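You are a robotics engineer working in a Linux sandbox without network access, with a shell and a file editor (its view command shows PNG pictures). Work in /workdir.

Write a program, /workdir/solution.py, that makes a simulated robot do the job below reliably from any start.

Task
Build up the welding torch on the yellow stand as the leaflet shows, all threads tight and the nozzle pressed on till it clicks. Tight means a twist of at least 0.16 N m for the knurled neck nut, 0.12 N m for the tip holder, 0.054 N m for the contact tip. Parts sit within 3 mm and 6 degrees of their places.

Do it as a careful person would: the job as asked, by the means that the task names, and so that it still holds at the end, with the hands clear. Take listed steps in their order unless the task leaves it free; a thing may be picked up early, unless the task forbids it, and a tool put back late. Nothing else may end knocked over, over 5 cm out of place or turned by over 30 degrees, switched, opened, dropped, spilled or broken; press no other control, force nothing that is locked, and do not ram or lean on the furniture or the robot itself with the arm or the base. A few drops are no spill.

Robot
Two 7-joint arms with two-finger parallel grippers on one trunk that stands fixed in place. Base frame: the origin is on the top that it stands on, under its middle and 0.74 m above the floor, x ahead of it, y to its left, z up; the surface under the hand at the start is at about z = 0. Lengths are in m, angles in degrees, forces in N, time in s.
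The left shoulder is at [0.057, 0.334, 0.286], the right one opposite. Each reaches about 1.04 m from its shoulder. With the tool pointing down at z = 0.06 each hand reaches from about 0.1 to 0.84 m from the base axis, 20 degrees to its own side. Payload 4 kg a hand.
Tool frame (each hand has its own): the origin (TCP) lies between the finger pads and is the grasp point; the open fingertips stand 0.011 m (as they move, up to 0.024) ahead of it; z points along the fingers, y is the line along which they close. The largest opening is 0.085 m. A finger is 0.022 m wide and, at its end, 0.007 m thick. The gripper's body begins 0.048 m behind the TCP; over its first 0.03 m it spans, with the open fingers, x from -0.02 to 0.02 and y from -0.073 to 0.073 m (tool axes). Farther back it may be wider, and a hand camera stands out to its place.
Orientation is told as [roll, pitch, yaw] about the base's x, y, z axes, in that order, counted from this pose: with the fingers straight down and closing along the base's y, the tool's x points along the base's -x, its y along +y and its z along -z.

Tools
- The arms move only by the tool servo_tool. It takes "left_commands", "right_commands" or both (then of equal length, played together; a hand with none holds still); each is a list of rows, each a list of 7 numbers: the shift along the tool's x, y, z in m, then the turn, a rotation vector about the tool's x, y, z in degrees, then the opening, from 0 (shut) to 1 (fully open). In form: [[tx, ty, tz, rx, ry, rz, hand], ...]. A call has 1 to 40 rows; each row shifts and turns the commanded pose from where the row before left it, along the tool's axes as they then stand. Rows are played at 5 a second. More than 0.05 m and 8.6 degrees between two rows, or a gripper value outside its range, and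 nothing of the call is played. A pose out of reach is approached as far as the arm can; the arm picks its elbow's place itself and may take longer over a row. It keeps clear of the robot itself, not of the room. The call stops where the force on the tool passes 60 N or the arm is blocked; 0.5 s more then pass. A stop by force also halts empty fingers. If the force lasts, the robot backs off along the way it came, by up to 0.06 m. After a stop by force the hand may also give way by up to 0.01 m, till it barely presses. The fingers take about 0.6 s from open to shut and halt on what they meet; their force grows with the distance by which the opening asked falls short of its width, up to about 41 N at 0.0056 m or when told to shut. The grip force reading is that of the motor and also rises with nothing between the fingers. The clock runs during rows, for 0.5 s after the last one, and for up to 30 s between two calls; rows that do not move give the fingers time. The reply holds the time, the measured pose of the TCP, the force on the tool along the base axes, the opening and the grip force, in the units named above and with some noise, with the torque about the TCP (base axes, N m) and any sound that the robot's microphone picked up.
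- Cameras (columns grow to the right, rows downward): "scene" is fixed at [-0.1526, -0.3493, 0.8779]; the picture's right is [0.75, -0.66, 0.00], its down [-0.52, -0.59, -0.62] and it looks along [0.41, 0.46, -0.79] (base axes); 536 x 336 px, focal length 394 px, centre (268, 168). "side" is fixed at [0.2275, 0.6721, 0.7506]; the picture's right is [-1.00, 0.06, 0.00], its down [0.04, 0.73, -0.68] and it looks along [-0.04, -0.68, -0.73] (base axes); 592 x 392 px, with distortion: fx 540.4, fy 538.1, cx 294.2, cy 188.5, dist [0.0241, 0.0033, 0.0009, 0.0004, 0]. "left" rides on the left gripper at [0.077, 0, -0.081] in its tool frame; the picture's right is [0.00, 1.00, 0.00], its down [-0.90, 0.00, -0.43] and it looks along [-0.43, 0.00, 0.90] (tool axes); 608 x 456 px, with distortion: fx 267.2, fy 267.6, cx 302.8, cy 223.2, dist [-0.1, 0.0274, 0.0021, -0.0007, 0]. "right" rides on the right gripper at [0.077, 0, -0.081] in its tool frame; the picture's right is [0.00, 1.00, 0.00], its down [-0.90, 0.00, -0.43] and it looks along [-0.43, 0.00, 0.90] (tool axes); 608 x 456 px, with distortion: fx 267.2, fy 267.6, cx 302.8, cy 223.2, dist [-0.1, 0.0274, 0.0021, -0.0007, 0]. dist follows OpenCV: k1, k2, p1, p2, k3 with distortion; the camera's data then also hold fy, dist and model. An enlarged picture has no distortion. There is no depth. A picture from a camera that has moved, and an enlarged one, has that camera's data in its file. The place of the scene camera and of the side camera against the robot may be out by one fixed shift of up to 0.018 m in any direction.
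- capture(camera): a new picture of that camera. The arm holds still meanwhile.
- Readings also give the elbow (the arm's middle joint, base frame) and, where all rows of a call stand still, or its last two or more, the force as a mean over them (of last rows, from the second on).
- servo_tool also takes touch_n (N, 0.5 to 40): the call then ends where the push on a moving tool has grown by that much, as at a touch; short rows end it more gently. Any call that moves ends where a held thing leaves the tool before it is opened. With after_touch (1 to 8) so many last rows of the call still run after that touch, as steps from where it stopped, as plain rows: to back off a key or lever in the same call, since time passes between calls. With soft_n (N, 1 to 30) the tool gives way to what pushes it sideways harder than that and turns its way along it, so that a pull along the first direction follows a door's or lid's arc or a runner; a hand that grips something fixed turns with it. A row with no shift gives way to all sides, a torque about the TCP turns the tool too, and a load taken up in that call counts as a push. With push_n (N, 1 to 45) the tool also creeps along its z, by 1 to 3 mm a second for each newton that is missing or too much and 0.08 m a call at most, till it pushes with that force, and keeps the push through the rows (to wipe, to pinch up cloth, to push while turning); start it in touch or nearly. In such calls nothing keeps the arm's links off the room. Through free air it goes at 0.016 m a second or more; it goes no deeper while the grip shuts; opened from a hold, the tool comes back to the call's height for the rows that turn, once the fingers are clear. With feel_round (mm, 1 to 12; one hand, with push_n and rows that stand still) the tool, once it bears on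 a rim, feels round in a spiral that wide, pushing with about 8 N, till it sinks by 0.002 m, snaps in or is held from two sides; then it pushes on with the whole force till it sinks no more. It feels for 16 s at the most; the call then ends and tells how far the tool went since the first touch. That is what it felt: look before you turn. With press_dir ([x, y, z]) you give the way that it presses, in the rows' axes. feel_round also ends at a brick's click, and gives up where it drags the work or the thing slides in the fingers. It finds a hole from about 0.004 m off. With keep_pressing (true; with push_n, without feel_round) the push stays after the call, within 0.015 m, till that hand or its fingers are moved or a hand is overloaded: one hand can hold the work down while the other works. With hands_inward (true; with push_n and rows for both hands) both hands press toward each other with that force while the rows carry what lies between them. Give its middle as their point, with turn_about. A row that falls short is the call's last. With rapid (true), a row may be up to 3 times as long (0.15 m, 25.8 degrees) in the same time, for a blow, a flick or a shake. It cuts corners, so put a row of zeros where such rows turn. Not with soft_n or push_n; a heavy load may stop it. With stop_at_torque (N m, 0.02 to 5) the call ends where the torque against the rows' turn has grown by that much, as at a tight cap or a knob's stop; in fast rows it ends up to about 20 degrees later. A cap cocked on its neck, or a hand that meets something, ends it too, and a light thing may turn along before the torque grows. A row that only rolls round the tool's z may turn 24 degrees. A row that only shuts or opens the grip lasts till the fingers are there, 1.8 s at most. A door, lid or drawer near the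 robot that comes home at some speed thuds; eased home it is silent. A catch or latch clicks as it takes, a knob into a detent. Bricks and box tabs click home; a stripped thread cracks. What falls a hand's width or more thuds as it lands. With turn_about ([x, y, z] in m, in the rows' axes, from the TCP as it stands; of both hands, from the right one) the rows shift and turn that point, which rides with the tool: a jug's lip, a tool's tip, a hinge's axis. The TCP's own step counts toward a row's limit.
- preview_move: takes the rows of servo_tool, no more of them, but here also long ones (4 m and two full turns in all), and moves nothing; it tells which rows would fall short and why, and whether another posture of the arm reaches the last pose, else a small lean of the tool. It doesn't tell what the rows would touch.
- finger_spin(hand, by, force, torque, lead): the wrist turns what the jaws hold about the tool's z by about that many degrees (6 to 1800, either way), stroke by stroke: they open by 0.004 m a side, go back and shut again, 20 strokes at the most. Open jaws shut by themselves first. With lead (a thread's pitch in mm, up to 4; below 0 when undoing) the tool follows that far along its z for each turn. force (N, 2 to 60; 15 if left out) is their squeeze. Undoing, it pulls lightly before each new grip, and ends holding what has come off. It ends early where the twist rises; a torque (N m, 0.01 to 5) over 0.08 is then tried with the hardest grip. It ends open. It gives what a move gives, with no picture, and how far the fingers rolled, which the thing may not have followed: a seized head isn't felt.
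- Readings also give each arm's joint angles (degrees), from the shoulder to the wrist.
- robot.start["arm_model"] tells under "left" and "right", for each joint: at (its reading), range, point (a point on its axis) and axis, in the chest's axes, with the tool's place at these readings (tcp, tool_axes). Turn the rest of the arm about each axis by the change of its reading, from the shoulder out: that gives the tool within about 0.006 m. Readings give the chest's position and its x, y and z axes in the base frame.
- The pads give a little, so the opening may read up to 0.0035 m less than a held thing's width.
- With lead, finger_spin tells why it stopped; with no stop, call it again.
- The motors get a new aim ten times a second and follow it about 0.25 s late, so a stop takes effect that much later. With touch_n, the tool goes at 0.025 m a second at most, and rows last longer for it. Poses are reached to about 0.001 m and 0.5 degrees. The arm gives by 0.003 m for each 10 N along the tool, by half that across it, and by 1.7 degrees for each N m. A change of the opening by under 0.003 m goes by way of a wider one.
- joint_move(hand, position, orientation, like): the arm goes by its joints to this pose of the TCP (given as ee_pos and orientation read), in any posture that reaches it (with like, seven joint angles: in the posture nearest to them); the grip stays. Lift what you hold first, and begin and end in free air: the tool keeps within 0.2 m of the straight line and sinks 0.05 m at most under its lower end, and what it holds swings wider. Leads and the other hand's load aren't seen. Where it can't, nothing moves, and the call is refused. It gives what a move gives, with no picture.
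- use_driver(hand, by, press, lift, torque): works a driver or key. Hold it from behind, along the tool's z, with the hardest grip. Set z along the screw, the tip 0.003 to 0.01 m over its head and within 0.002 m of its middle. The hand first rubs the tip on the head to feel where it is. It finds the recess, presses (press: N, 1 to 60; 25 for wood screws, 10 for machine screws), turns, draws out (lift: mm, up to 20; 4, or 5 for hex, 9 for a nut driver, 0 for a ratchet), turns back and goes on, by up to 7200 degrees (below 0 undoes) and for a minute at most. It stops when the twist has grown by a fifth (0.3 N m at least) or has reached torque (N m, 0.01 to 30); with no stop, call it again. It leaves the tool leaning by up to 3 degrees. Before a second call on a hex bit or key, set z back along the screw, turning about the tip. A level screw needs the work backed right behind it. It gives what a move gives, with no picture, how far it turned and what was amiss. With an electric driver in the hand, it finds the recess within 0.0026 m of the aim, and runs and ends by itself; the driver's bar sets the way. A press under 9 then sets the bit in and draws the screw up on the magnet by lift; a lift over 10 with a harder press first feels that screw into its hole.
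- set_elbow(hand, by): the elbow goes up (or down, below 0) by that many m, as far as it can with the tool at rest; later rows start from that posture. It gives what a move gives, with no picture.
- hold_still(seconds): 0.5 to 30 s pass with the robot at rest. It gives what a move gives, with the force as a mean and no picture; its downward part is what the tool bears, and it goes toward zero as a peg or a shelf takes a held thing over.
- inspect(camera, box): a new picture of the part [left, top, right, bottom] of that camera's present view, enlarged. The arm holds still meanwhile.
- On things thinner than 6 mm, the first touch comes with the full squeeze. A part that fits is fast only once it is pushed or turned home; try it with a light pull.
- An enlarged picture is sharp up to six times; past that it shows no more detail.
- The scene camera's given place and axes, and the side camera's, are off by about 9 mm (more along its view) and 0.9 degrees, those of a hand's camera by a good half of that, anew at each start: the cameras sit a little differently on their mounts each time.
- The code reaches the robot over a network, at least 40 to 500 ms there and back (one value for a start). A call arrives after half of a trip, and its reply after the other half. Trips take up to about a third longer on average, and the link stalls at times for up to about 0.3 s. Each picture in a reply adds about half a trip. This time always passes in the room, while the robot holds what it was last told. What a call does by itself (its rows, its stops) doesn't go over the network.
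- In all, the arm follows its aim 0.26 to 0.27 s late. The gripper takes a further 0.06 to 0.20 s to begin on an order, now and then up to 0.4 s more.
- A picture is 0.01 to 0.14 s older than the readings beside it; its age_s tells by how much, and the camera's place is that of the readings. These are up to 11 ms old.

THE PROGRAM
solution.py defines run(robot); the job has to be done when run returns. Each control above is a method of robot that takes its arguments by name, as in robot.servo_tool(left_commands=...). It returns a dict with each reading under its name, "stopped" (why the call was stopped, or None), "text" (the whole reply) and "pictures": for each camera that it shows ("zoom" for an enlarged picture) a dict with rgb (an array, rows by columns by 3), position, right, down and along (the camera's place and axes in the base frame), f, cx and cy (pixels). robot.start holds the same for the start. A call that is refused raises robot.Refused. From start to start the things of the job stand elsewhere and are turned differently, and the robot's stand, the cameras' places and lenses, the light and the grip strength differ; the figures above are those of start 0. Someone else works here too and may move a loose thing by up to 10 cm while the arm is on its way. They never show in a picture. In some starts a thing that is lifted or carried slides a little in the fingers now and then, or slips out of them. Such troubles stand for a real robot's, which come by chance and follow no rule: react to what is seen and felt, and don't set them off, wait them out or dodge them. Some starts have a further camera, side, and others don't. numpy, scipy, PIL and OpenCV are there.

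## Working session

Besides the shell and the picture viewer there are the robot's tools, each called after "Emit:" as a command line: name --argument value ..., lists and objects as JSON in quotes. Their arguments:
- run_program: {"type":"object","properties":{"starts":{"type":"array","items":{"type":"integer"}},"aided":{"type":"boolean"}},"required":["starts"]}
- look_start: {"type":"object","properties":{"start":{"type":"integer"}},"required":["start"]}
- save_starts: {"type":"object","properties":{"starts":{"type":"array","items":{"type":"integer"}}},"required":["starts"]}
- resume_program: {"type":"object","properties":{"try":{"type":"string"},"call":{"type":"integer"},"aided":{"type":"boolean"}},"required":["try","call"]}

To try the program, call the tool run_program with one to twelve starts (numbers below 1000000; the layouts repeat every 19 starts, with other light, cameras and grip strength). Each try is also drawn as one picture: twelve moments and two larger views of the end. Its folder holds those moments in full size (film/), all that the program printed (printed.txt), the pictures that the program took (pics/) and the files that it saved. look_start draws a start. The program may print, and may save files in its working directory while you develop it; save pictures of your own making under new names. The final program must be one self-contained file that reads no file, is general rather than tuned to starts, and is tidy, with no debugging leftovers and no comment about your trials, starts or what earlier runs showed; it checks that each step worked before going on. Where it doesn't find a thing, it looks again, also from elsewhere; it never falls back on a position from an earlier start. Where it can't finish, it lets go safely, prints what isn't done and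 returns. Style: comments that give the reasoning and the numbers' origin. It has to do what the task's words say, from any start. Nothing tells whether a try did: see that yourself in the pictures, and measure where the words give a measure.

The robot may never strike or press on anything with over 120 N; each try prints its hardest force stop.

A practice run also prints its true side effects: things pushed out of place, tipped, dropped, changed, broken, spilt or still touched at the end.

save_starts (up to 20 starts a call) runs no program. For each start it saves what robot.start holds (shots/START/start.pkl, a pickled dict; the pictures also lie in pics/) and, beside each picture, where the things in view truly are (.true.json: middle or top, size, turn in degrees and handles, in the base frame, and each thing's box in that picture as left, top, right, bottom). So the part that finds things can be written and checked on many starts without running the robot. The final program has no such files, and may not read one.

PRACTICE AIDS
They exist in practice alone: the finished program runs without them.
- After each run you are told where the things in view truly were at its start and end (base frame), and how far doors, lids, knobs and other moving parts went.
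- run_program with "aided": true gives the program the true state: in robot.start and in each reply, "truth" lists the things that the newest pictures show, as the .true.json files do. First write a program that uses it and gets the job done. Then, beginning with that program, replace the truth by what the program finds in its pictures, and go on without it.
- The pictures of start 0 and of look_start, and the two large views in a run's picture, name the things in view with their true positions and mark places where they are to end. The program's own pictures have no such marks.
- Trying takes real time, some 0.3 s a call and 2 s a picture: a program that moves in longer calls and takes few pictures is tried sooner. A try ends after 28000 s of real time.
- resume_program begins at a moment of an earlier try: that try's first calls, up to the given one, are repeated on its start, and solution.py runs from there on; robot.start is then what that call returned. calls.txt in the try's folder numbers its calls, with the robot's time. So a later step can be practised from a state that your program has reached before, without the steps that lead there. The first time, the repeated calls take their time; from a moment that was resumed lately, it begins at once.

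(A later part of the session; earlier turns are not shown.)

```bash
cd /workdir/dev; cat src/00* src/10* src/20*
```

```text
"""Builds up the welding torch on the yellow stand.

The leaflet's order is: neck, knurled nut, insulator, tip holder, gas diffuser, contact tip,
nozzle. Every thing is found by its colour and measured by laying the edges of its model on
enlarged pictures; the hand cameras are first calibrated on the stand. Arm, grip and path are
chosen with a model of the robot and of all that stands round it. Each part is measured again
in the fingers, set on by touch, screwed or pressed home, and checked in a picture.

Lengths are in m, and in mm where they describe a shape; angles are in degrees.
"""

import heapq
import itertools
import math
from dataclasses import dataclass
from functools import cache, cached_property
from typing import NamedTuple

import cv2
import numpy as np
from numpy.linalg import norm
from scipy.optimize import least_squares
from scipy.spatial import ConvexHull
from scipy.spatial.transform import Rotation


class Trouble(Exception):
    """Something did not go as it should; the message says what."""




# ---------------------------------------------------------------- geometry

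MM = 0.001
UP = np.array([0.0, 0.0, 1.0])
FINGERS_DOWN = np.diag([-1.0, 1.0, -1.0])   # tool axes at orientation [0, 0, 0]


def unit(v):
    return v / np.maximum(norm(v, axis=-1, keepdims=True), 1e-12)


def turn(axis, degrees):
    """Rotation matrix about "x", "y" or "z"."""
    return rotation([math.radians(degrees) * (axis == name) for name in "xyz"])


def rotation(rotvec):
    return cv2.Rodrigues(np.asarray(rotvec, float))[0]


def rotvec(matrix):
    return Rotation.from_matrix(matrix).as_rotvec()


def slope(v):
    """The angle between a direction and the z axis."""
    return math.degrees(math.atan2(math.hypot(v[0], v[1]), v[2]))


def heading(v):
    return math.degrees(math.atan2(v[1], v[0]))


def wrap(degrees, period=360):
    return (degrees + period / 2) % period - period / 2


class Pose:
    """A place p and axes R; called on points, it takes them to the outer frame."""

    def __init__(self, p=(0, 0, 0), R=np.eye(3)):
        self.p, self.R = np.array(p, float), np.array(R, float)

    def __call__(self, points):
        return np.asarray(points) @ self.R.T + self.p

    def __matmul__(self, other):
        return Pose(self(other.p), self.R @ other.R)

    @property
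    def axis(self):
        return self.R[:, 2]

    def inv(self):
        return Pose(-self.p @ self.R, self.R.T)

    def moved(self, shift):
        return Pose(self.p + shift, self.R)

    def turned(self, axis, degrees):
        """Turned about an axis of its own."""
        return Pose(self.p, self.R @ turn(axis, degrees))

    def upright(self, height):
        """Set straight, at that height."""
        return Pose((*self.p[:2], height)).turned("z", heading(self.R[:, 0]))

    def nudged(self, step):
        """Shifted by step[:3] (mm) and turned by step[3:] (degrees), in its own axes."""
        return self @ Pose(step[:3] * MM, rotation(np.radians(step[3:])))

    def toward(self, other, share):
        """That share of the straight way to the other pose."""
        way = self.inv() @ other
        return self @ Pose(way.p * share, rotation(rotvec(way.R) * share))


def ring(radius, z, sides=36):
    a = np.arange(sides) * 2 * np.pi / sides
    return np.c_[radius * np.sin(a), radius * np.cos(a), np.full(sides, z)]


def lathe(*profile, sides=36):
    """Corners of a turned body, from (radius, height) pairs."""
    return np.vstack([ring(r, z, sides) for r, z in profile])


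def oblong(half_x, half_y, z):
    return np.array([[half_x, half_y, z], [-half_x, half_y, z],
                     [-half_x, -half_y, z], [half_x, -half_y, z]], float)


def slab(half_x, half_y, bottom, top, bevel=0):
    return np.vstack([oblong(half_x, half_y, bottom), oblong(half_x, half_y, top - bevel),
                      oblong(half_x - bevel, half_y - bevel, top)])


def prism(half_x, *outline):
    """Corners of a body with this (y, z) outline, drawn out along x."""
    return np.array([(x, y, z) for y, z in outline for x in (-half_x, half_x)], float)


def lattice(span, step, first=(1, 0, 0), second=(0, 1, 0)):
    """Offsets that cover a disc in the plane of two directions."""
    n = int(span / step)
    a, b = np.mgrid[-n:n + 1, -n:n + 1].reshape(2, -1) * step
    near = np.hypot(a, b) <= span
    return np.outer(a[near], first) + np.outer(b[near], second)


class Shape:
    """A union of convex bodies (corners in mm), and the rims of holes in their flat ends.

    One description serves for outlines, for edge fitting and for clearances. Between the two
    heights of chrome it mirrors its surroundings, and shows no outline.
    """

    def __init__(self, bodies, rims=(), spacing=1.0, chrome=(0, 0)):
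        self.bodies = [np.asarray(b, float) * MM for b in bodies]
        self.corners = np.vstack(self.bodies)
        self.low, self.high = self.corners.min(axis=0), self.corners.max(axis=0)
        self.box = np.array(list(itertools.product(*zip(self.low, self.high))))
        self.middle = (self.low + self.high) / 2
        self.radius = norm(self.corners - self.middle, axis=1).max()
        self.planes, edges = [], []
        for body in self.bodies:
            hull = ConvexHull(body)
            self.planes.append(np.unique(hull.equations.round(7), axis=0))
            normals = hull.equations[:, :3]
            for face, neighbours in enumerate(hull.neighbors):
                for corner, other in enumerate(neighbours):
                    if other > face and normals[face] @ normals[other] < 0.9999:
                        a, b = body[np.delete(hull.simplices[face], corner)]
                        edges.append((a, b - a, normals[face], normals[other]))
        for rim in rims:
            rim = rim * MM
            face = UP if rim[0, 2] > 0 else -UP
            edges += [(a, b - a, face, face) for a, b in zip(rim, np.roll(rim, 1, axis=0))]
        # Points along the edges, each with its edge's direction and the two faces' normals.
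        counts = [max(1, round(norm(edge[1]) / (spacing * MM))) for edge in edges]
        starts, spans, self.first, self.second = np.repeat(edges, counts, axis=0).swapaxes(0, 1)
        shares = np.concatenate([(np.arange(n) + 0.5) / n for n in counts])
        self.points, self.tangents = starts + spans * shares[:, None], unit(spans)
        bend = np.sum(self.first * self.second, axis=1)
        self.sharp = (bend < np.cos(np.radians(31))) | (bend > 0.9999)   # creases and rims
        self.matt = (self.points[:, 2] <= chrome[0] * MM) | (self.points[:, 2] >= chrome[1] * MM)
        # A thinned set of them is enough to feel for clearance.
        cells = np.unique(np.round(self.points / (4 * MM)), axis=0, return_index=True)[1]
        self.probes = np.vstack([self.corners, self.points[cells]])

    def hides(self, points, eye):
        """Which of the points the shape hides from the eye (all in its own frame)."""
        hidden = np.zeros(len(points), bool)
        rays = eye - points
        for planes in self.planes:
            # 0.05 mm of slack keeps a body from hiding its own surface.
            height = points @ planes[:, :3].T + planes[:, 3] + 0.05 * MM
            rate = rays @ planes[:, :3].T + 1e-15
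            cut = -height / rate
            enter = np.where(rate < 0, cut, 0).max(axis=1)
            leave = np.where(rate > 0, cut, 1).min(axis=1)
            hidden |= np.maximum(enter, 0) < np.minimum(leave, 1)
        return hidden

    def edges(self, eye):
        """Points and tangents of the outline and the creases that show from the eye."""
        rays = eye - self.points
        first = np.sum(rays * self.first, axis=1) > 0
        second = np.sum(rays * self.second, axis=1) > 0
        chosen = np.flatnonzero(((first != second) | (self.sharp & first)) & self.matt)
        chosen = chosen[~self.hides(self.points[chosen], eye)]
        return self.points[chosen], self.tangents[chosen]

    def distance(self, points):
        """Distance of points from the shape; never too large, and negative inside."""
        return np.min([(points @ p[:, :3].T + p[:, 3]).max(axis=-1) for p in self.planes], axis=0)


class Solid:
    """A shape at a place."""

    def __init__(self, shape, pose=Pose()):
        self.shape, self.pose, self.back = shape, pose, pose.inv()
        box = pose(shape.box)
        self.low, self.high = box.min(axis=0), box.max(axis=0)

    def distance(self, points):
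        return self.shape.distance(self.back(points))

    def gap(self, other, enough):
        """The gap between two solids, where it is less than enough."""
        if max((self.low - other.high).max(), (other.low - self.high).max()) > enough:
            return enough
        for a, b in ((self, other), (other, self)):
            points = (b.back @ a.pose)(a.shape.probes)
            near = np.all((points > b.shape.low - enough) & (points < b.shape.high + enough), axis=1)
            if near.any():
                enough = min(enough, b.shape.distance(points[near]).min())
        return enough


# ---------------------------------------------------------------- the things on the bench
# Their sizes were measured by fitting these models to enlarged pictures.

def colour(brightness=(0, 9), greenness=(-9, 9), warmth=(-9, 9)):
    """Bounds on log brightness, log(green^2 / (red blue)) and log(red / blue)."""
    return np.array([brightness, greenness, warmth], float).T


GREEN = colour((3.6, 5.4), (0.14, 0.42), (-0.3, 0.4))
YELLOW = colour((3.9, 9), (0.55, 9), (0.9, 9))
BRASS = colour((3.3, 9), (0.38, 9), (0.55, 9))
COPPER = colour((3.2, 9), (-0.35, 0.45), (0.6, 9))
RED = colour((3.2, 9), (-9, -0.4), (0.45, 9))
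WHITE = colour((4.9, 9), (-0.12, 0.13), (-0.2, 0.45))
BLACK = colour((0, 4.3), (-0.2, 0.13), (-0.3, 0.3))


def standing(period=1, step=1):
    """Upright poses, at the turns that look different."""
    return [Pose().turned("z", yaw) for yaw in range(0, period, step)]


def tipped(shape, tilt, period=360):
    """Poses that rest on the ground at this tilt, with the middle over the origin."""
    R = turn("y", tilt)
    rest = Pose([-(R @ shape.middle)[0], 0, -(shape.corners @ R[2]).min()], R)
    return [yaw @ rest for yaw in standing(period, 10 if shape.radius < 0.03 else 5)]


@dataclass(eq=False)
class Thing:
    name: str
    shape: Shape
    colour: np.ndarray
    rests: list                 # the poses in which it is most likely to stand
    grain: float                # the step of the search for it
    pose: Pose = None           # where it is, if that is known
    keyed: bool = False         # it is round but for a small plug, which fits at two turns only

    @property
    def solid(self):
        return Solid(self.shape, self.pose)

    @property
    def middle(self):
        return self.pose(self.shape.middle)


class Band(NamedTuple):
    """A stretch of a part's length that the pads may hold, and its thickness there."""

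    low: float
    high: float
    width: float


@dataclass(eq=False, kw_only=True)
class Part(Thing):
    """A part of the torch. Its heights on the torch are those of its foot over the bench."""

    tilts: tuple                # the other tilts at which it can come to rest
    band: Band                  # a round stretch, by which it is carried
    rim: float                  # the height at which it meets the first narrow fit
    rest: float                 # the height at which it stays on by itself
    seat: float                 # the height at which it is home
    pitch: float = 0.0          # of its thread
    torque: float = 0.0         # what the task calls tight
    flats: Band = None          # a hexagon by which it is turned, with flats across its x axis
    snaps: bool = False
    wound: float = 0.0          # how far it has been turned since it was set on
    grain: float = 1.2 * MM

    @property
    def waist(self):
        return UP * (self.band.low + self.band.high) / 2

    @property
    def thread(self):
        """The turn that takes it from where it rests to its seat."""
        return (self.rest - self.seat) / self.pitch * 360

    @cached_property
    def falls(self):
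        return [tipped(self.shape, tilt, 360 if tilt < 180 else 60 if self.flats else 1)
                for tilt in self.tilts]


WALL_SHAPE = Shape([slab(1500, 100, 0, 1500) + (0, 100, 0)], spacing=1000)


def make_stand():
    """Plate, block, black body, threaded socket, side pipe and bolts."""
    def level(body, x, z):
        return body[:, [0, 2, 1]] + (x, 0, z)

    bodies = [slab(60, 45, 0, 9.6), slab(30, 26, 9.6, 45.3),
              lathe((19, 45.3), (19, 77.5), (15.5, 80.6)),
              lathe((11.7, 80.6), (11.7, 96.2), (11.3, 97)),
              level(lathe((8.6, 26), (8.6, 51.5)), 0, 27)]
    bodies += [lathe((5.8, 9.6), (5.8, 13.5), sides=6) + at for at in oblong(48, 33, 0)]
    bodies += [level(lathe((4.6, -26), (4.6, -29.5), sides=6), x, 17) for x in (-21, 21)]
    return Thing("stand", Shape(bodies, [oblong(6.6, 4.6, 97)], 2), YELLOW, standing(360, 6), 4 * MM)


def make_block():
    """The nylon block in which the neck waits."""
    return Thing("nylon block", Shape([slab(60, 30, 0, 24)], spacing=2), WHITE,
                 standing(180, 6), 4 * MM)


def make_leaflet():
    """A sloping board on a flat foot; its y axis points away from the reader."""
    bodies = [prism(210, (-92, 0), (-92, 2.5), (59, 265), (62, 263)),
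              prism(210, (-92, 0), (-92, 2.5), (96, 2.5), (96, 0))]
    return Thing("leaflet", Shape(bodies, spacing=8), WHITE, standing(360, 5), 10 * MM)


def make_parts():
    """The parts, in the leaflet's order."""
    neck = Shape([slab(6.35, 4.35, -14, 0, bevel=0.9) * (1, 1, -1), lathe((11, 14), (11, 18)), lathe((8.5, 18), (8.5, 89)),
                  lathe((5.5, 89), (5.5, 102)), lathe((3.9, 102), (3.9, 109), (3, 110))],
                 chrome=(18.1, 88.9))
    nut = Shape([lathe((18.7, 0), (18.7, 14)), lathe((16.6, 14), (16.6, 18.3), (15.8, 19))],
                [ring(9.7, 19), ring(12.3, 0)])
    insulator = Shape([lathe((13.5, 0), (13.5, 2.5)), lathe((10.5, 2.5), (10.5, 13.2), (9.8, 14))],
                      [ring(6.5, 14), ring(6.5, 0)])
    holder = Shape([lathe((9.2, 0), (9.2, 11.7), sides=6), lathe((6, 11.7), (6, 27.3), (5.3, 28))],
                   [ring(3.4, 28), ring(4.4, 0)])
    diffuser = Shape([lathe((9.5, 0), (9.5, 13.3), (8.9, 14))], [ring(6.9, 14), ring(6.9, 0)])
    tip = Shape([lathe((2.9, 0), (2.9, 6)), lathe((5, 6), (5, 25), (3.5, 31.4), (2.8, 32))])
    nozzle = Shape([lathe((13.3, 0), (13.3, 45), (10.2, 67))], [ring(8.1, 67), ring(10.8, 0)])
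    return [
        Part("torch neck", neck, BRASS, standing(), tilts=(92,), band=Band(0.022, 0.087, 0.017),
             rim=0.097, rest=0.083, seat=0.083, keyed=True, grain=2 * MM),
        Part("knurled neck nut", nut, BLACK, standing(), tilts=(90, 180), band=Band(0.002, 0.014, 0.037),
             rim=0.158, rest=0.0925, seat=0.088, pitch=0.0015, torque=0.16),
        Part("insulator", insulator, RED, standing(), tilts=(106, 180), band=Band(0.004, 0.013, 0.021),
             rim=0.193, rest=0.172, seat=0.172),
        Part("tip holder", holder, BRASS, standing(60, 15), tilts=(97, 180), band=Band(0.014, 0.027, 0.012),
             rim=0.193, rest=0.191, seat=0.186, pitch=0.00125, torque=0.12, flats=Band(0.002, 0.012, 0.017)),
        Part("gas diffuser", diffuser, WHITE, standing(), tilts=(90,), band=Band(0.002, 0.013, 0.019),
             rim=0.214, rest=0.198, seat=0.198),
        Part("contact tip", tip, COPPER, standing(), tilts=(90,), band=Band(0.008, 0.025, 0.010),
             rim=0.214, rest=0.212, seat=0.208, pitch=0.001, torque=0.054),
        Part("gas nozzle", nozzle, COPPER, standing(), tilts=(90, 180), band=Band(0.004, 0.045, 0.026),
             rim=0.212, rest=0.181, seat=0.175, snaps=True, grain=2 * MM),
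    ]
```

```bash
cd /workdir/dev; cat src/30* src/40*
```

```text
# ---------------------------------------------------------------- pictures

CLEAR_EDGE = 0.05   # relative change a pixel; the bench's mottling and the grain stay near 0.01
DIRECTIONS = 8      # edge directions that the coarse search tells apart


class Camera:
    """A camera; mount is its true pose in the axes that the robot tells for it."""

    def __init__(self, robot, name):
        self.robot, self.name, self.mount, self.calibrated = robot, name, Pose(), False
        self.first = View(robot.start["pictures"][name], self)

    def told(self):
        """Its present pose, as the robot tells it."""
        picture = self.robot.start["pictures"][self.name]
        axes = np.column_stack([picture["right"], picture["down"], picture["along"]])
        return Pose(picture["position"], Rotation.from_matrix(axes).as_matrix())

    def window(self, point, span):
        """The box that shows span to all sides of the point, or None if that is out of view."""
        pose, size = self.told() @ self.mount, self.first.size
        centre = self.first.pixels(point, pose)
        if not self.first.inside(centre, 8):
            return None
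        # An enlargement is sharp up to six times.
        share = 2 * span * self.first.focal[1] / size[1] / max((point - pose.p) @ pose.axis - span / 2, MM)
        half = size / 2 * np.clip(share, 1 / 6, 1)
        centre = np.clip(centre, half, size - half)
        return [round(v) for v in (*(centre - half), *(centre + half))]

    def capture(self):
        return View(self.robot.capture(camera=self.name)["pictures"][self.name], self)

    def zoom(self, box):
        return View(self.robot.inspect(camera=self.name, box=box)["pictures"]["zoom"], self)


class View:
    """A picture, its camera, and the solids (screens) that may hide things in it."""

    def __init__(self, picture, camera):
        self.rgb, self.camera, self.screens = picture["rgb"], camera, []
        self.size, self.told = np.array(self.rgb.shape[1::-1]), camera.told()
        self.focal = np.array([picture["f"], picture.get("fy", picture["f"])], float)
        self.centre = np.array([picture["cx"], picture["cy"]]) - 0.5   # from corners to indices
        self.dist = np.array(picture.get("dist", np.zeros(5)), float)
        smooth = cv2.GaussianBlur(np.float32(self.rgb), (0, 0), 0.8)
        red, green, blue = cv2.split(np.log(smooth + 8))   # 8 keeps the grain in the dark small
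        self.colours = cv2.merge([(red + green) / 2, 2 * green - red - blue, red - blue])
        # For edges a change of hue counts three times, since shade and gleam have little of it.
        grey = smooth.mean(axis=2)
        self.vivid = 3 * smooth - 2 * grey[..., None]
        self.level = np.sqrt(3) * (cv2.blur(grey, (15, 15)) + 20)

    @property
    def pose(self):
        return self.told @ self.camera.mount

    def pixels(self, points, pose=None):
        """Where points of the base frame show; those out of the lens's field land far off."""
        local = (pose or self.pose).inv()(points)
        xy = local[..., :2] / np.maximum(local[..., 2:], 1e-3)
        if self.dist.any():
            k1, k2, p1, p2, k3 = self.dist
            x, y = np.moveaxis(np.clip(xy, -2, 2), -1, 0)
            r2 = np.minimum(x * x + y * y, 3)
            skew = np.stack([2 * p1 * x * y + p2 * (r2 + 2 * x * x),
                             2 * p2 * x * y + p1 * (r2 + 2 * y * y)], axis=-1)
            xy = xy * (1 + k1 * r2 + k2 * r2 ** 2 + k3 * r2 ** 3)[..., None] + skew
        return xy * self.focal + self.centre

    def on_level(self, pixels, z):
        """Where the rays of these pixels meet the level z."""
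        xy = (np.reshape(pixels, (-1, 1, 2)) - self.centre) / self.focal
        xy = cv2.undistortPoints(xy, np.eye(3), self.dist)[:, 0]
        rays = np.c_[xy, np.ones(len(xy))] @ self.pose.R.T
        return self.pose.p + rays * (z - self.pose.p[2]) / np.minimum(rays[:, 2:], -1e-3)

    def inside(self, pixels, border):
        return np.all((pixels >= border) & (pixels < self.size - 1 - border), axis=-1)

    def shows(self, points):
        """Which of the points are in the picture and behind no screen."""
        return self.inside(self.pixels(points), 4) & unscreened(points, self.pose.p, self.screens)

    def scale(self, point):
        """Pixels to the metre at this point."""
        return self.focal[0] / max((point - self.pose.p) @ self.pose.axis, 0.01)

    def coloured(self, bounds):
        return cv2.inRange(self.colours, *bounds) > 0

    def outline(self, solids):
        """The mask of the pixels that the solids cover."""
        mask = np.zeros(self.rgb.shape[:2], np.uint8)
        for solid in solids:
            for body in solid.shape.bodies:
                corners = solid.pose(body)
                corners = corners[(corners - self.pose.p) @ self.pose.axis > 0.01]
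                if len(corners):
                    corners = np.int32(np.clip(self.pixels(corners), -5000, 5000) * 8)
                    cv2.fillConvexPoly(mask, cv2.convexHull(corners), 1, shift=3)
        return mask > 0

    def patches(self, mask, shape):
        """The places of the patches in the mask that could be the shape, with their misfit in size."""
        count, _, stats, centres = cv2.connectedComponentsWithStats(np.uint8(mask))
        if count < 2:
            return []
        spots = self.on_level(centres[1:], shape.middle[2])
        areas = stats[1:, cv2.CC_STAT_AREA] / np.array([self.scale(s) for s in spots]) ** 2
        # Seen whole, a thing covers about the square of its radius; much of it may be hidden.
        excess = np.log(areas / shape.radius ** 2)
        return [(abs(more - 0.5), spot) for more, spot in zip(excess, spots) if -3.5 < more < 1.8]

    def edge_maps(self, shrink, bounds):
        """For each direction, how clearly such an edge runs near each pixel of a smaller copy.

        Edges that border on the given colour count three times as much as others.
        """
        vivid, level, tint = (cv2.resize(image, None, fx=shrink, fy=shrink, interpolation=cv2.INTER_AREA)
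                              for image in (self.vivid, self.level, np.float32(self.coloured(bounds))))
        weight = np.clip(cv2.dilate(3 * tint, np.ones((3, 3))), 1 / 3, 1)
        dx, dy = (cv2.Sobel(vivid, -1, *order) / (8 * level[..., None]) for order in ((1, 0), (0, 1)))
        whole = np.sum(dx * dx + dy * dy, axis=2) + 1e-9
        maps = []
        for a in np.arange(DIRECTIONS) * np.pi / DIRECTIONS:
            across = np.sum((dx * np.cos(a) + dy * np.sin(a)) ** 2, axis=2)
            clear = np.tanh(np.sqrt(across) / CLEAR_EDGE) ** 2 * (across / whole) ** 3
            maps.append(np.float32(clear * weight))
        return maps


def unscreened(points, eye, screens):
    shown = np.ones(len(points), bool)
    for screen in screens:
        shown &= ~screen.shape.hides(screen.back(points), screen.back(eye))
    return shown


def sample(image, pixels):
    u, v = np.moveaxis(np.float32(pixels), -1, 0)
    return cv2.remap(image, u, v, cv2.INTER_LINEAR, borderMode=cv2.BORDER_REPLICATE)


class Edges:
    """The edges that a shape should show in a view, and the search for them in the picture."""

    def __init__(self, view, shape, pose, screened=True):
        points, tangents = shape.edges(pose.inv()(view.pose.p))
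        keep = view.shows(pose(points)) if screened else np.ones(len(points), bool)
        self.view, self.points, self.share = view, points[keep], keep.mean()
        self.at = view.pixels(pose(self.points))
        along = unit(view.pixels(pose(self.points + tangents[keep] * 0.1 * MM)) - self.at)
        self.normals = along[:, ::-1] * [1, -1]

    def match(self, reach):
        """Finds for each point the likeliest true edge within reach (pixels), and its merit."""
        offsets = np.arange(-reach - 0.5, reach + 0.75, 0.5)
        step = self.normals[:, None]
        at = self.at[:, None] + offsets[:, None] * step
        change = sample(self.view.vivid, at + step) - sample(self.view.vivid, at - step)
        strength = norm(change, axis=-1) / (2 * sample(self.view.level, at))
        before, here, after = strength[:, :-2], strength[:, 1:-1], strength[:, 2:]
        offsets = offsets[1:-1]
        merit = np.tanh(2 * here / CLEAR_EDGE) ** 2 * ((here >= before) & (here > after))
        best = np.arange(len(at)), (merit * np.exp(-(offsets / reach) ** 2)).argmax(axis=1)
        bulge = np.maximum(2 * here[best] - before[best] - after[best], 1e-6)
        peak = offsets[best[1]] + np.clip(0.25 * (after[best] - before[best]) / bulge, -0.25, 0.25)
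        self.found, self.merit = self.at + peak[:, None] * self.normals, merit[best]
        self.reach = reach

    def misses(self, pose):
        """How far (pixels) each point lies from its true edge, with the shape so placed."""
        return np.sum((self.view.pixels(pose(self.points)) - self.found) * self.normals, axis=1)


def sweep(view, thing, poses, offsets):
    """Tries each pose at each offset; gives the poses at their best offsets, best first."""
    centre = offsets.mean(axis=0)
    shrink = min(1, 1 / (thing.grain * view.scale(poses[0](thing.shape.middle) + centre)))
    maps = view.edge_maps(shrink, thing.colour)
    ranked = []
    for pose in poses:
        edges = Edges(view, thing.shape, pose.moved(centre), screened=False)
        some = slice(None, None, max(1, len(edges.points) // 80))
        ways = np.round(np.arctan2(*edges.normals[some].T[::-1]) / np.pi * DIRECTIONS) % DIRECTIONS
        at = view.pixels(pose(edges.points[some])[:, None] + offsets)
        inside, at = view.inside(at, 0), (at + 0.5) * shrink - 0.5
        score = sum((sample(maps[int(way)], at[ways == way]) * inside[ways == way]).sum(axis=0)
                    for way in np.unique(ways)) / len(ways)
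        ranked.append((score.max(), pose.moved(offsets[score.argmax()])))
    return [pose for _, pose in sorted(ranked, key=lambda entry: -entry[0])]


# How far a fit may be expected to shift (mm) and turn a thing along and about x, y and z.
ON_THE_GROUND = (10, 10, 0, 0, 0, 20)
SEEMINGLY = (10, 10, 10, 1, 1, 20)      # takes up the error of a camera not yet calibrated
MOUNT_PLAY = (4, 4, 4, 0.6, 0.6, 0.6)   # as the robot's description gives it


@dataclass
class Fit:
    pose: Pose
    seen: list              # the edges, as they were found in each view
    support: float = 0.0    # the share of the edges in view that the pictures bear out
    share: float = 0.0      # the share of the edges that are in view
    tint: float = 0.0       # the share of its area in view that has the right colour

    @property
    def form(self):
        return self.support * min(1, self.share / 0.3)

    @property
    def merit(self):
        return self.form * min(1, self.tint / 0.12) + 0.08 * self.tint


def fit(views, thing, pose, play=ON_THE_GROUND, axes=np.eye(3)):
    """Lays the thing's edges on those of the pictures, searching ever more narrowly.

    The thing moves about its middle, along the given axes; a keyed one also spins on its own.
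    """
    frame = Pose(pose(thing.shape.middle), axes)
    inner, state, ways = frame.inv() @ pose, np.zeros(7), np.eye(7)

    def placed(state):
        return frame.nudged(state[:6] * play) @ inner.turned("z", 10 * thing.keyed * state[6])

    def misses(state):
        pose = placed(state)
        return np.concatenate([edges.misses(pose) / edges.reach for edges in seen])

    for width in np.geomspace(2 * thing.grain, 0.25 * MM, 6):
        seen = [edges for view in views if len((edges := Edges(view, thing.shape, pose)).points)]
        if not seen:
            return Fit(pose, seen)
        for edges in seen:
            edges.match(max(1.5, width * edges.view.scale(frame.p)))
        merit, miss = np.concatenate([edges.merit for edges in seen]), misses(state)
        slopes = np.column_stack([(misses(state + 1e-4 * d) - miss) / 1e-4 for d in ways])
        for _ in range(4):
            # Least squares in which a point counts the less, the farther it lies off.
            weighted = slopes.T * (4 * merit / (1 + (3 * miss) ** 2))
            step = np.linalg.solve(weighted @ slopes + ways, weighted @ miss + state)
            state, miss = state - step, miss - slopes @ step
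        pose = placed(state)
    area = seen[0].view.outline([Solid(thing.shape, pose)])
    tint = seen[0].view.coloured(thing.colour)[area].sum() / max(area.sum(), 1)
    return Fit(pose, seen, np.mean(merit * np.exp(-miss ** 2)), max(e.share for e in seen), tint)


def reconcile(seen, pose, play):
    """Moves a thing, and the cameras on their mounts, till the edges seen of it all agree.

    Gives the thing's pose and the median distance by which the edges still miss.
    """
    cameras = list(dict.fromkeys(edges.view.camera for edges in seen))
    plays = np.array([play] + [MOUNT_PLAY] * len(cameras))

    def placed(state):
        steps = state.reshape(-1, 6) * plays
        for camera, step in zip(cameras, steps[1:]):
            camera.mount, camera.calibrated = Pose().nudged(step), True
        return pose.nudged(steps[0])

    def misses(state):
        at = placed(state)
        return np.concatenate([e.misses(at) * e.merit / e.view.scale(at.p) for e in seen])

    # An edge is found to about 0.2 mm.
    state = least_squares(lambda state: np.r_[misses(state) / (0.2 * MM), state],
                          np.zeros(plays.size), loss="soft_l1").x
    return placed(state), np.median(np.abs(misses(state)))

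# ---------------------------------------------------------------- the robot's body
# Links are those of robot.start["arm_model"]; outlines were measured in pictures of the robot.

UPPER_ARM, FOREARM, HAND = 0.4208, 0.3143, 0.3096
SHOULDERS = {"left": np.array([0.06, 0.33, 0.2858]), "right": np.array([0.06, -0.33, 0.2858])}
SIGHT = Pose((0.077, 0, -0.081)).turned("y", -25.5).turned("z", 90)   # a hand camera, on its tool

# A posture has the elbow straight up, which leaves six angles: azimuth, shoulder, elbow,
# forearm roll, wrist and hand roll. These bounds keep clear of the joints' ends and of the
# stretched elbow and wrist, where the robot would swing its elbow aside.
LOWEST = np.array([-140, -45, 22, -140, 14, -155])
HIGHEST = np.array([140, 110, 140, 140, 111, 155])

UPPER_ARM_SHAPE = Shape([lathe((62, -50), (62, 470), sides=12)], spacing=25)
FOREARM_SHAPE = Shape([lathe((58, -45), (50, 355), sides=12)], spacing=25)
WRIST_SHAPE = Shape([lathe((39, -105), (39, -240), sides=12), lathe((39, -240), (52, -345), sides=12),
                     slab(12, 18, -126, -84) + (-44, 0, 0),      # cable box
                     slab(24, 46, -174, -143) + (56, 0, 0)],     # the arm's own sensor head
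                    spacing=10)
PALM = prism(14, (-18, -49), (18, -49), (44, -87), (38, -105), (-38, -105), (-44, -87))
CAMERA_SHAPE = Shape([np.vstack([slab(19, 22, -112, -73) + (81, 0, 0), slab(2, 15, -135, -110) + (38, 0, 0)])],
                     spacing=10)
ARM_BASE_SHAPE = Shape([lathe((56, 0), (56, 240), sides=12), lathe((66, 225), (66, 340), sides=12)], spacing=15)
POLE = Solid(Shape([lathe((52, 0), (52, 40), (40, 85), sides=12), slab(92, 30, 80, 112) + (-22, 0, 0),
                    np.vstack([ring(24, 110, 12), ring(30, 1100, 12) + (-260, 0, 0)])], spacing=15))
ARM_BASES = {name: Solid(ARM_BASE_SHAPE, Pose(at * (1, 1, 0))) for name, at in SHOULDERS.items()}
TRUNK = [POLE, *ARM_BASES.values()]


def fingertips(opening):
    """How far the fingertips stand ahead of the TCP; they swing on links of 57 mm."""
    return np.sqrt(0.0571 ** 2 - (opening / 2 - 0.0049) ** 2) - 0.0325


@cache
def gripper(opening_mm):
    """The shapes of the fingers and of their links with the palm, in the tool frame."""
    y, z = opening_mm / 2, fingertips(opening_mm * MM) / MM
    fingers = [prism(11, (y, z), (y + 7, z), (y + 7, z - 38), (y, z - 38)),
               prism(7.5, (y + 7, z - 6), (y + 13.5, z - 7), (y + 13.5, z - 38), (y + 7, z - 38))]
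    links = [prism(14, (y + 2, z - 38), (y + 15, z - 38), (y + 32, z - 47), (73, -80), (70, -92), (8, -90)),
             prism(20, (y + 2, z - 60), (y + 15, z - 60), (21, -87), (8, -87))]
    fingers, links = ([body * (1, side, 1) for body in bodies for side in (1, -1)]
                      for bodies in (fingers, links))
    return Shape(fingers, spacing=3), Shape(links + [PALM], spacing=6)


def forward(shoulder, posture):
    """The elbow's place and the tool's pose in a posture."""
    upper = Pose(shoulder).turned("z", posture[0]).turned("y", posture[1])
    fore = Pose(upper(UP * UPPER_ARM), upper.R).turned("y", posture[2])
    hand = Pose(fore(UP * FOREARM), fore.R).turned("z", posture[3]).turned("y", posture[4])
    return fore.p, Pose(hand(UP * HAND), hand.R).turned("z", posture[5] + 180)


def inverse(shoulder, tool):
    """The posture that puts the tool there (bounds aside), or None if it is too far."""
    wrist = tool(-UP * HAND) - shoulder
    bend = (wrist @ wrist - UPPER_ARM ** 2 - FOREARM ** 2) / (2 * UPPER_ARM * FOREARM)
    if abs(bend) >= 1:
        return None
    elbow = np.arccos(bend)
    raised = np.arctan2(FOREARM * np.sin(elbow), UPPER_ARM + FOREARM * bend)
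    arm = [heading(wrist), slope(wrist) - np.degrees(raised), np.degrees(elbow)]
    R = (turn("z", arm[0]) @ turn("y", arm[1] + arm[2])).T @ tool.R
    return np.array(arm + [heading(R[:, 2]), slope(R[:, 2]), heading(R[2] * (1, -1, 0))])


def link(shape, start, end):
    return Solid(shape, Pose(start).turned("z", heading(end - start)).turned("y", slope(end - start)))


def limbs(shoulder, elbow, tool, opening):
    """The solids of an arm: fingers, links, wrist, camera, forearm and upper arm."""
    shapes = (*gripper(round(opening / MM)), WRIST_SHAPE, CAMERA_SHAPE)
    return [Solid(shape, tool) for shape in shapes] + [
        link(FOREARM_SHAPE, elbow, tool(-UP * HAND)), link(UPPER_ARM_SHAPE, shoulder, elbow)]
```

```bash
cd /workdir/dev; cat src/50* src/60*
```

```text
# ---------------------------------------------------------------- the arms

WIDEST = 0.085
# Lengths of a row. A stop takes effect 0.26 s late and the arm gives 1 mm for 2 N, so a touch
# comes out about 13 N harder than asked when wary, and 4 N harder when feeling.
BRISK, WARY, FEELING = 0.035, 0.005, 0.0015
ROW_TURN = 8.4
DRAWN_IN = [-10, 85, 0, 85]     # from shoulder to wrist: the hand is 0.5 m high, near its base


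class HandCamera(Camera):
    """Its place follows from the tool's; that in its pictures differs from it by up to 2 mm."""

    def __init__(self, robot, arm):
        self.arm = arm
        super().__init__(robot, arm.name)

    def told(self):
        return self.arm.tool @ SIGHT


class Arm:
    """An arm's readings and moves; load is the solid that it holds, in the tool frame."""

    def __init__(self, robot, name):
        self.robot, self.name, self.shoulder = robot, name, SHOULDERS[name]
        self.side = 1 if name == "right" else -1
        # The lookout has its camera high over the bench; it waits there or farther aside.
        self.lookout = self.aside = np.r_[8 * self.side, DRAWN_IN, 0]
        self.opening, self.load = WIDEST, None
        self.read(robot.start)
        self.camera = HandCamera(robot, self)

    def read(self, reply):
        def own(key):
            return np.array(reply[f"{self.name}_{key}"])

        turned = Rotation.from_euler("xyz", own("orientation"), degrees=True).as_matrix()
        self.tool = Pose(own("ee_pos"), turned @ FINGERS_DOWN)
        self.elbow, self.width, self.heard = own("elbow"), float(own("width")), reply.get("heard")
        self.force, self.torque = own("wrist_force"), own("torque")
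        return reply["stopped"]

    @property
    def solids(self):
        return limbs(self.shoulder, self.elbow, self.tool, self.width)

    def holds(self, band):
        return abs(self.width - band.width) < 3.5 * MM   # so much the pads may give

    def twist(self, point):
        """The torque on the tool about the vertical through that point."""
        return (self.torque + np.cross(self.tool.p - point, self.force))[2]

    def is_at(self, pose, distance=0.005, degrees=3):
        way = self.tool.inv() @ pose
        return norm(way.p) < distance and norm(rotvec(way.R)) < np.radians(degrees)

    def follow(self, poses, step=BRISK, opening=None, **stops):
        """Sets the fingers if asked, then goes through the poses; tells if a stop ended that.

        The rows count from the measured pose, so each move mends the error of the one before.
        """
        ways = [] if opening is None else [Pose()]
        self.opening = self.opening if opening is None else opening
        for a, b in itertools.pairwise([self.tool, *poses]):
            count = int(max(norm(b.p - a.p) / step, np.degrees(norm(rotvec(a.R.T @ b.R))) / ROW_TURN))
            stations = [a.toward(b, share) for share in np.linspace(0, 1, count + 2)]
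            ways += [c.inv() @ d for c, d in itertools.pairwise(stations)]
        ways.append(Pose())   # lets the arm settle
        rows = [np.r_[way.p, np.degrees(rotvec(way.R)), self.opening / WIDEST] for way in ways]
        for some in np.array_split(rows, math.ceil(len(rows) / 40)):
            stopped = self.read(self.robot.servo_tool(**{f"{self.name}_commands": some.tolist()}, **stops))
            if self.load and self.width < 3 * MM:
                self.load = None
                raise Trouble("it slipped out of the fingers")
            if stopped and not stops:
                raise Trouble(f"the {self.name} arm was stopped: {stopped}")
            if stopped:
                return True
        return False

    def go(self, poses, step=BRISK, opening=None, **stops):
        """Like follow, but the tool has to get there."""
        if self.follow(poses, step, opening, **stops):
            raise Trouble(f"the {self.name} hand touched something on its way")
        # Half a degree of error at the start of a long way puts its end some millimetres off.
        if not self.is_at(poses[-1]) and self.is_at(poses[-1], 0.03, 15):
            self.follow(poses[-1:], WARY, touch_n=4)
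        if not self.is_at(poses[-1]):
            raise Trouble(f"the {self.name} hand fell short of its aim")

    def set_fingers(self, opening):
        self.follow([], opening=opening)

    def rise(self, height):
        """Straight up, slowly while the fingers are among things."""
        self.follow([self.tool.moved(UP * height * share ** 2) for share in np.linspace(0.15, 1, 7)])

    def mind_elbow(self):
        """Raises the elbow again where it has drifted aside, since all plans have it up."""
        posture = inverse(self.shoulder, self.tool)
        if posture is not None and norm(self.elbow - forward(self.shoulder, posture)[0]) > 0.15:
            self.read(self.robot.set_elbow(hand=self.name, by=0.3))

    def is_in(self, posture):
        return self.is_at(forward(self.shoulder, posture)[1])

    def assume(self, posture):
        """Goes to a posture in free air by the joints, which ends any winding of the arm."""
        tool = forward(self.shoulder, posture)[1]
        joints = np.insert(posture * [self.side, 1, 1, -self.side, 1, -self.side], 2, 0)
        orientation = Rotation.from_matrix(tool.R @ FINGERS_DOWN).as_euler("xyz", degrees=True)
        for _ in range(3):
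            try:
                self.read(self.robot.joint_move(hand=self.name, position=tool.p.tolist(),
                                                orientation=orientation.tolist(), like=joints.tolist()))
            except self.robot.Refused:
                self.read(self.robot.set_elbow(hand=self.name, by=0.3))
            if self.is_at(tool):
                return
        raise Trouble(f"the {self.name} arm cannot be drawn in")


# ---------------------------------------------------------------- finding things

BORNE_OUT = 0.55    # the merit above which a fit is believed
EXPECTED = 0.45     # the same where the part is expected, and two pictures have to agree
NEAR = 0.015        # how far from its known place a thing may show before it counts as moved


def slide(part):
    """How far a part can slide in the fingers and still be held."""
    return max(0.014, 0.75 * part.shape.radius)


def best_fit(views, thing, guesses, *play, key=lambda found: found.merit):
    """The best of the fits that these guesses lead to."""
    def best(poses):
        return max((fit(views, thing, pose, *play) for pose in poses), key=key)

    found = best(guesses)
    return best(found.pose @ spin for spin in standing(180, 20)) if thing.keyed else found


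class Bench:
    """What is known of the bench and the things on it, and the looking that keeps it true."""

    def __init__(self, robot, arms):
        self.arms = arms
        self.fixed = [Camera(robot, name) for name in ("scene", "side") if name in robot.start["pictures"]]
        self.cameras = [arm.camera for arm in arms] + self.fixed
        self.stand, self.leaflet, self.block = make_stand(), make_leaflet(), make_block()
        self.parts = make_parts()
        self.outline = np.zeros((0, 2), np.float32)   # of the bench top, as far as it was seen

    def solids(self, but=None):
        """Everything but the arms."""
        things = [self.stand, self.leaflet, self.block, *self.parts]
        return TRUNK + [thing.solid for thing in things if thing.pose and thing is not but]

    def wall(self):
        """The wall rises from the edge of the bench that the stand's side pipe points to."""
        edge = ((self.outline - self.stand.pose.p[:2]) @ self.stand.pose.R[:2, 1]).max()
        return Solid(WALL_SHAPE, self.stand.pose @ Pose((0, edge, 0)))

    def inland(self, point):
        """How far inside the bench's edges the point lies."""
        return cv2.pointPolygonTest(self.outline, point[:2].tolist(), True)

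    def ground(self, points):
        """The points let down on the bench, or on the plate or the block under them."""
        points = points * (1, 1, 0)
        for thing in (self.stand, self.block):
            if thing.pose:
                points[thing.solid.distance(points + UP * MM) < 0, 2] = thing.shape.bodies[0][:, 2].max()
        return points

    def on_torch(self, height):
        return self.stand.pose.moved(UP * height)

    def torch(self):
        """The stand and the parts that are on it."""
        return [self.stand] + [part for part in self.parts if part.pose
                               and norm((part.pose.p - self.stand.pose.p)[:2]) < 0.012]

    def screens(self, camera, thing):
        """What may hide the thing from the camera."""
        arms = [solid for arm in self.arms for solid in arm.solids]
        eye = camera.told().p
        return self.solids(but=thing) + [solid for solid in arms if solid.distance(eye) > 0.01]

    def overlook(self, camera):
        """A whole picture; the large green areas in it add to the known bench top."""
        view = camera.capture()
        green = view.coloured(GREEN) & ~view.outline(self.screens(camera, None))
        green = cv2.morphologyEx(np.uint8(green), cv2.MORPH_OPEN, np.ones((7, 7)))
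        for contour in cv2.findContours(green, cv2.RETR_EXTERNAL, cv2.CHAIN_APPROX_SIMPLE)[0]:
            if cv2.contourArea(contour) > 0.03 * green.size:
                corners = np.vstack([self.outline, view.on_level(contour, 0)[:, :2]])
                self.outline = cv2.convexHull(np.float32(corners))[:, 0]
        return view

    def look(self, camera, thing, point, doubt):
        """An enlarged picture of the thing, whose middle is within doubt of the point; or None."""
        box = camera.window(point, thing.shape.radius + doubt)
        if box is None:
            return None
        view = camera.zoom(box)
        view.screens = [solid for solid in self.screens(camera, thing) if view.outline([solid]).any()]
        return view

    def recognise(self, view, thing, point, doubt):
        """The thing's pose, if the view shows it resting within doubt of the point."""
        if view is None:
            return None
        offsets, groups = point * (1, 1, 0) + lattice(doubt, thing.grain), [thing.rests]
        if isinstance(thing, Part):
            offsets, groups = self.ground(offsets), groups + thing.falls
        guesses = [pose for poses in groups for pose in sweep(view, thing, poses, offsets)[:3]]
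        slots = self.slots(point, doubt) if thing.keyed else []
        found = best_fit([view], thing, guesses, ON_THE_GROUND if view.camera.calibrated else SEEMINGLY)
        # A neck that stands at a slot stands in it, which one view can hardly tell by itself.
        for slot in slots:
            sunk = fit([view], thing, sweep(view, thing, [slot], lattice(NEAR, thing.grain))[0])
            if sunk.merit > max(BORNE_OUT, found.merit - 0.15):
                return Pose(sunk.pose.p, slot.R)
        return found.pose if found.merit > BORNE_OUT else None

    def slots(self, point, doubt):
        """Where the neck can be in the block: either end may have the slot, 14 mm deep."""
        poses = [self.block.pose @ Pose((x, 0, 0.01)) for x in (-0.03, 0.03) if self.block.pose]
        return [pose for pose in poses if norm((pose.p - point)[:2]) < doubt + NEAR]

    def spot(self, camera, thing, point, doubt):
        """Looks for the thing near the point, and notes its pose if it is there."""
        pose = self.recognise(self.look(camera, thing, point, doubt), thing, point, doubt)
        thing.pose = pose or thing.pose
        return pose is not None

    def find(self, thing, views):
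        """Looks for the thing where these whole pictures show its colour, or anything strange."""
        thing.pose, leads = None, []
        for view in views:
            view.screens = self.screens(view.camera, thing)
            known = cv2.dilate(np.uint8(view.outline(view.screens)), np.ones((5, 5))) > 0
            for mask, cost in ((view.coloured(thing.colour), 0), (~view.coloured(GREEN), 3)):
                leads += [(cost + misfit, view.camera, point, thing.shape.radius + 0.008)
                          for misfit, point in view.patches(mask & ~known, thing.shape)
                          if cost + misfit < 5.5 and self.inland(point) > -0.02]
            if thing.keyed and self.block.pose and view.shows(self.block.pose([UP * 0.03])).all():
                leads.append((0, view.camera, self.block.pose(UP * 0.065), 0.02))
        # Near cameras come first, and none looks twice at the same place.
        leads.sort(key=lambda lead: lead[0] + 3 * norm(lead[1].told().p - lead[2]))
        tried = []
        for _, camera, point, doubt in leads:
            if len(tried) < 10 and not any(camera is c and norm(point - p) < doubt / 2 for c, p in tried):
                tried.append((camera, point))
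                if self.spot(camera, thing, point, doubt):
                    return True
        return False

    def refind(self, thing, views):
        """Like find, but what is not found is still kept clear of where it was."""
        before, found = thing.pose, self.find(thing, views)
        thing.pose = thing.pose or before
        return found

    def watchers(self, thing, pose):
        """The cameras that would see the thing at that pose, the best placed first."""
        def merit(camera):
            eye, middle = camera.told().p, pose(thing.shape.middle)
            points = pose(thing.shape.edges(pose.inv()(eye))[0])
            share = unscreened(points, eye, self.screens(camera, thing)).mean()
            return (share - 0.25) / norm(eye - middle) if camera.window(middle, 0) else 0

        merits = {camera: merit(camera) for camera in self.cameras}
        return sorted((camera for camera in merits if merits[camera] > 0), key=merits.get, reverse=True)

    def measure(self, part, poses, offsets, play, axes=np.eye(3)):
        """Fits a part that is off the ground; that takes two cameras, as one cannot tell depth."""
        middle, doubt = poses[0](part.shape.middle), norm(offsets, axis=1).max()
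        views = [self.look(camera, part, middle, doubt) for camera in self.watchers(part, poses[0])[:2]]
        if not views:
            return None
        guesses = poses[:1] + sweep(views[0], part, poses, offsets)[:2]
        # In the hand's shade colours are not to be trusted, so the form alone counts.
        found = best_fit(views, part, guesses, play, axes, key=lambda found: found.form)
        return found.pose if found.form > EXPECTED else None

    def measure_held(self, arm, part):
        """Between the pads a part can slide along the tool's x and z, and pivot about its y."""
        middle = Pose(arm.tool(arm.load.pose(part.shape.middle)), arm.tool.R)
        inner = middle.inv() @ arm.tool @ arm.load.pose
        poses = [middle.turned("y", pivot) @ inner for pivot in sorted(range(-30, 31, 5), key=abs)]
        offsets = lattice(slide(part), part.grain, arm.tool.R[:, 0], arm.tool.axis)
        pose = self.measure(part, poses, offsets, (3, 0.3, 3, 0.3, 8, 0.3), arm.tool.R)
        if pose:
            arm.load = Solid(part.shape, arm.tool.inv() @ pose)
        return pose is not None

    def measure_on_torch(self, part, pose):
        """Looks for the part at that pose on the torch, or caught somewhat higher."""
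        offsets = np.outer(np.arange(-0.006, 0.03, MM), UP)
        return self.measure(part, [pose], offsets, (1, 1, 5, 1, 1, 5))
```

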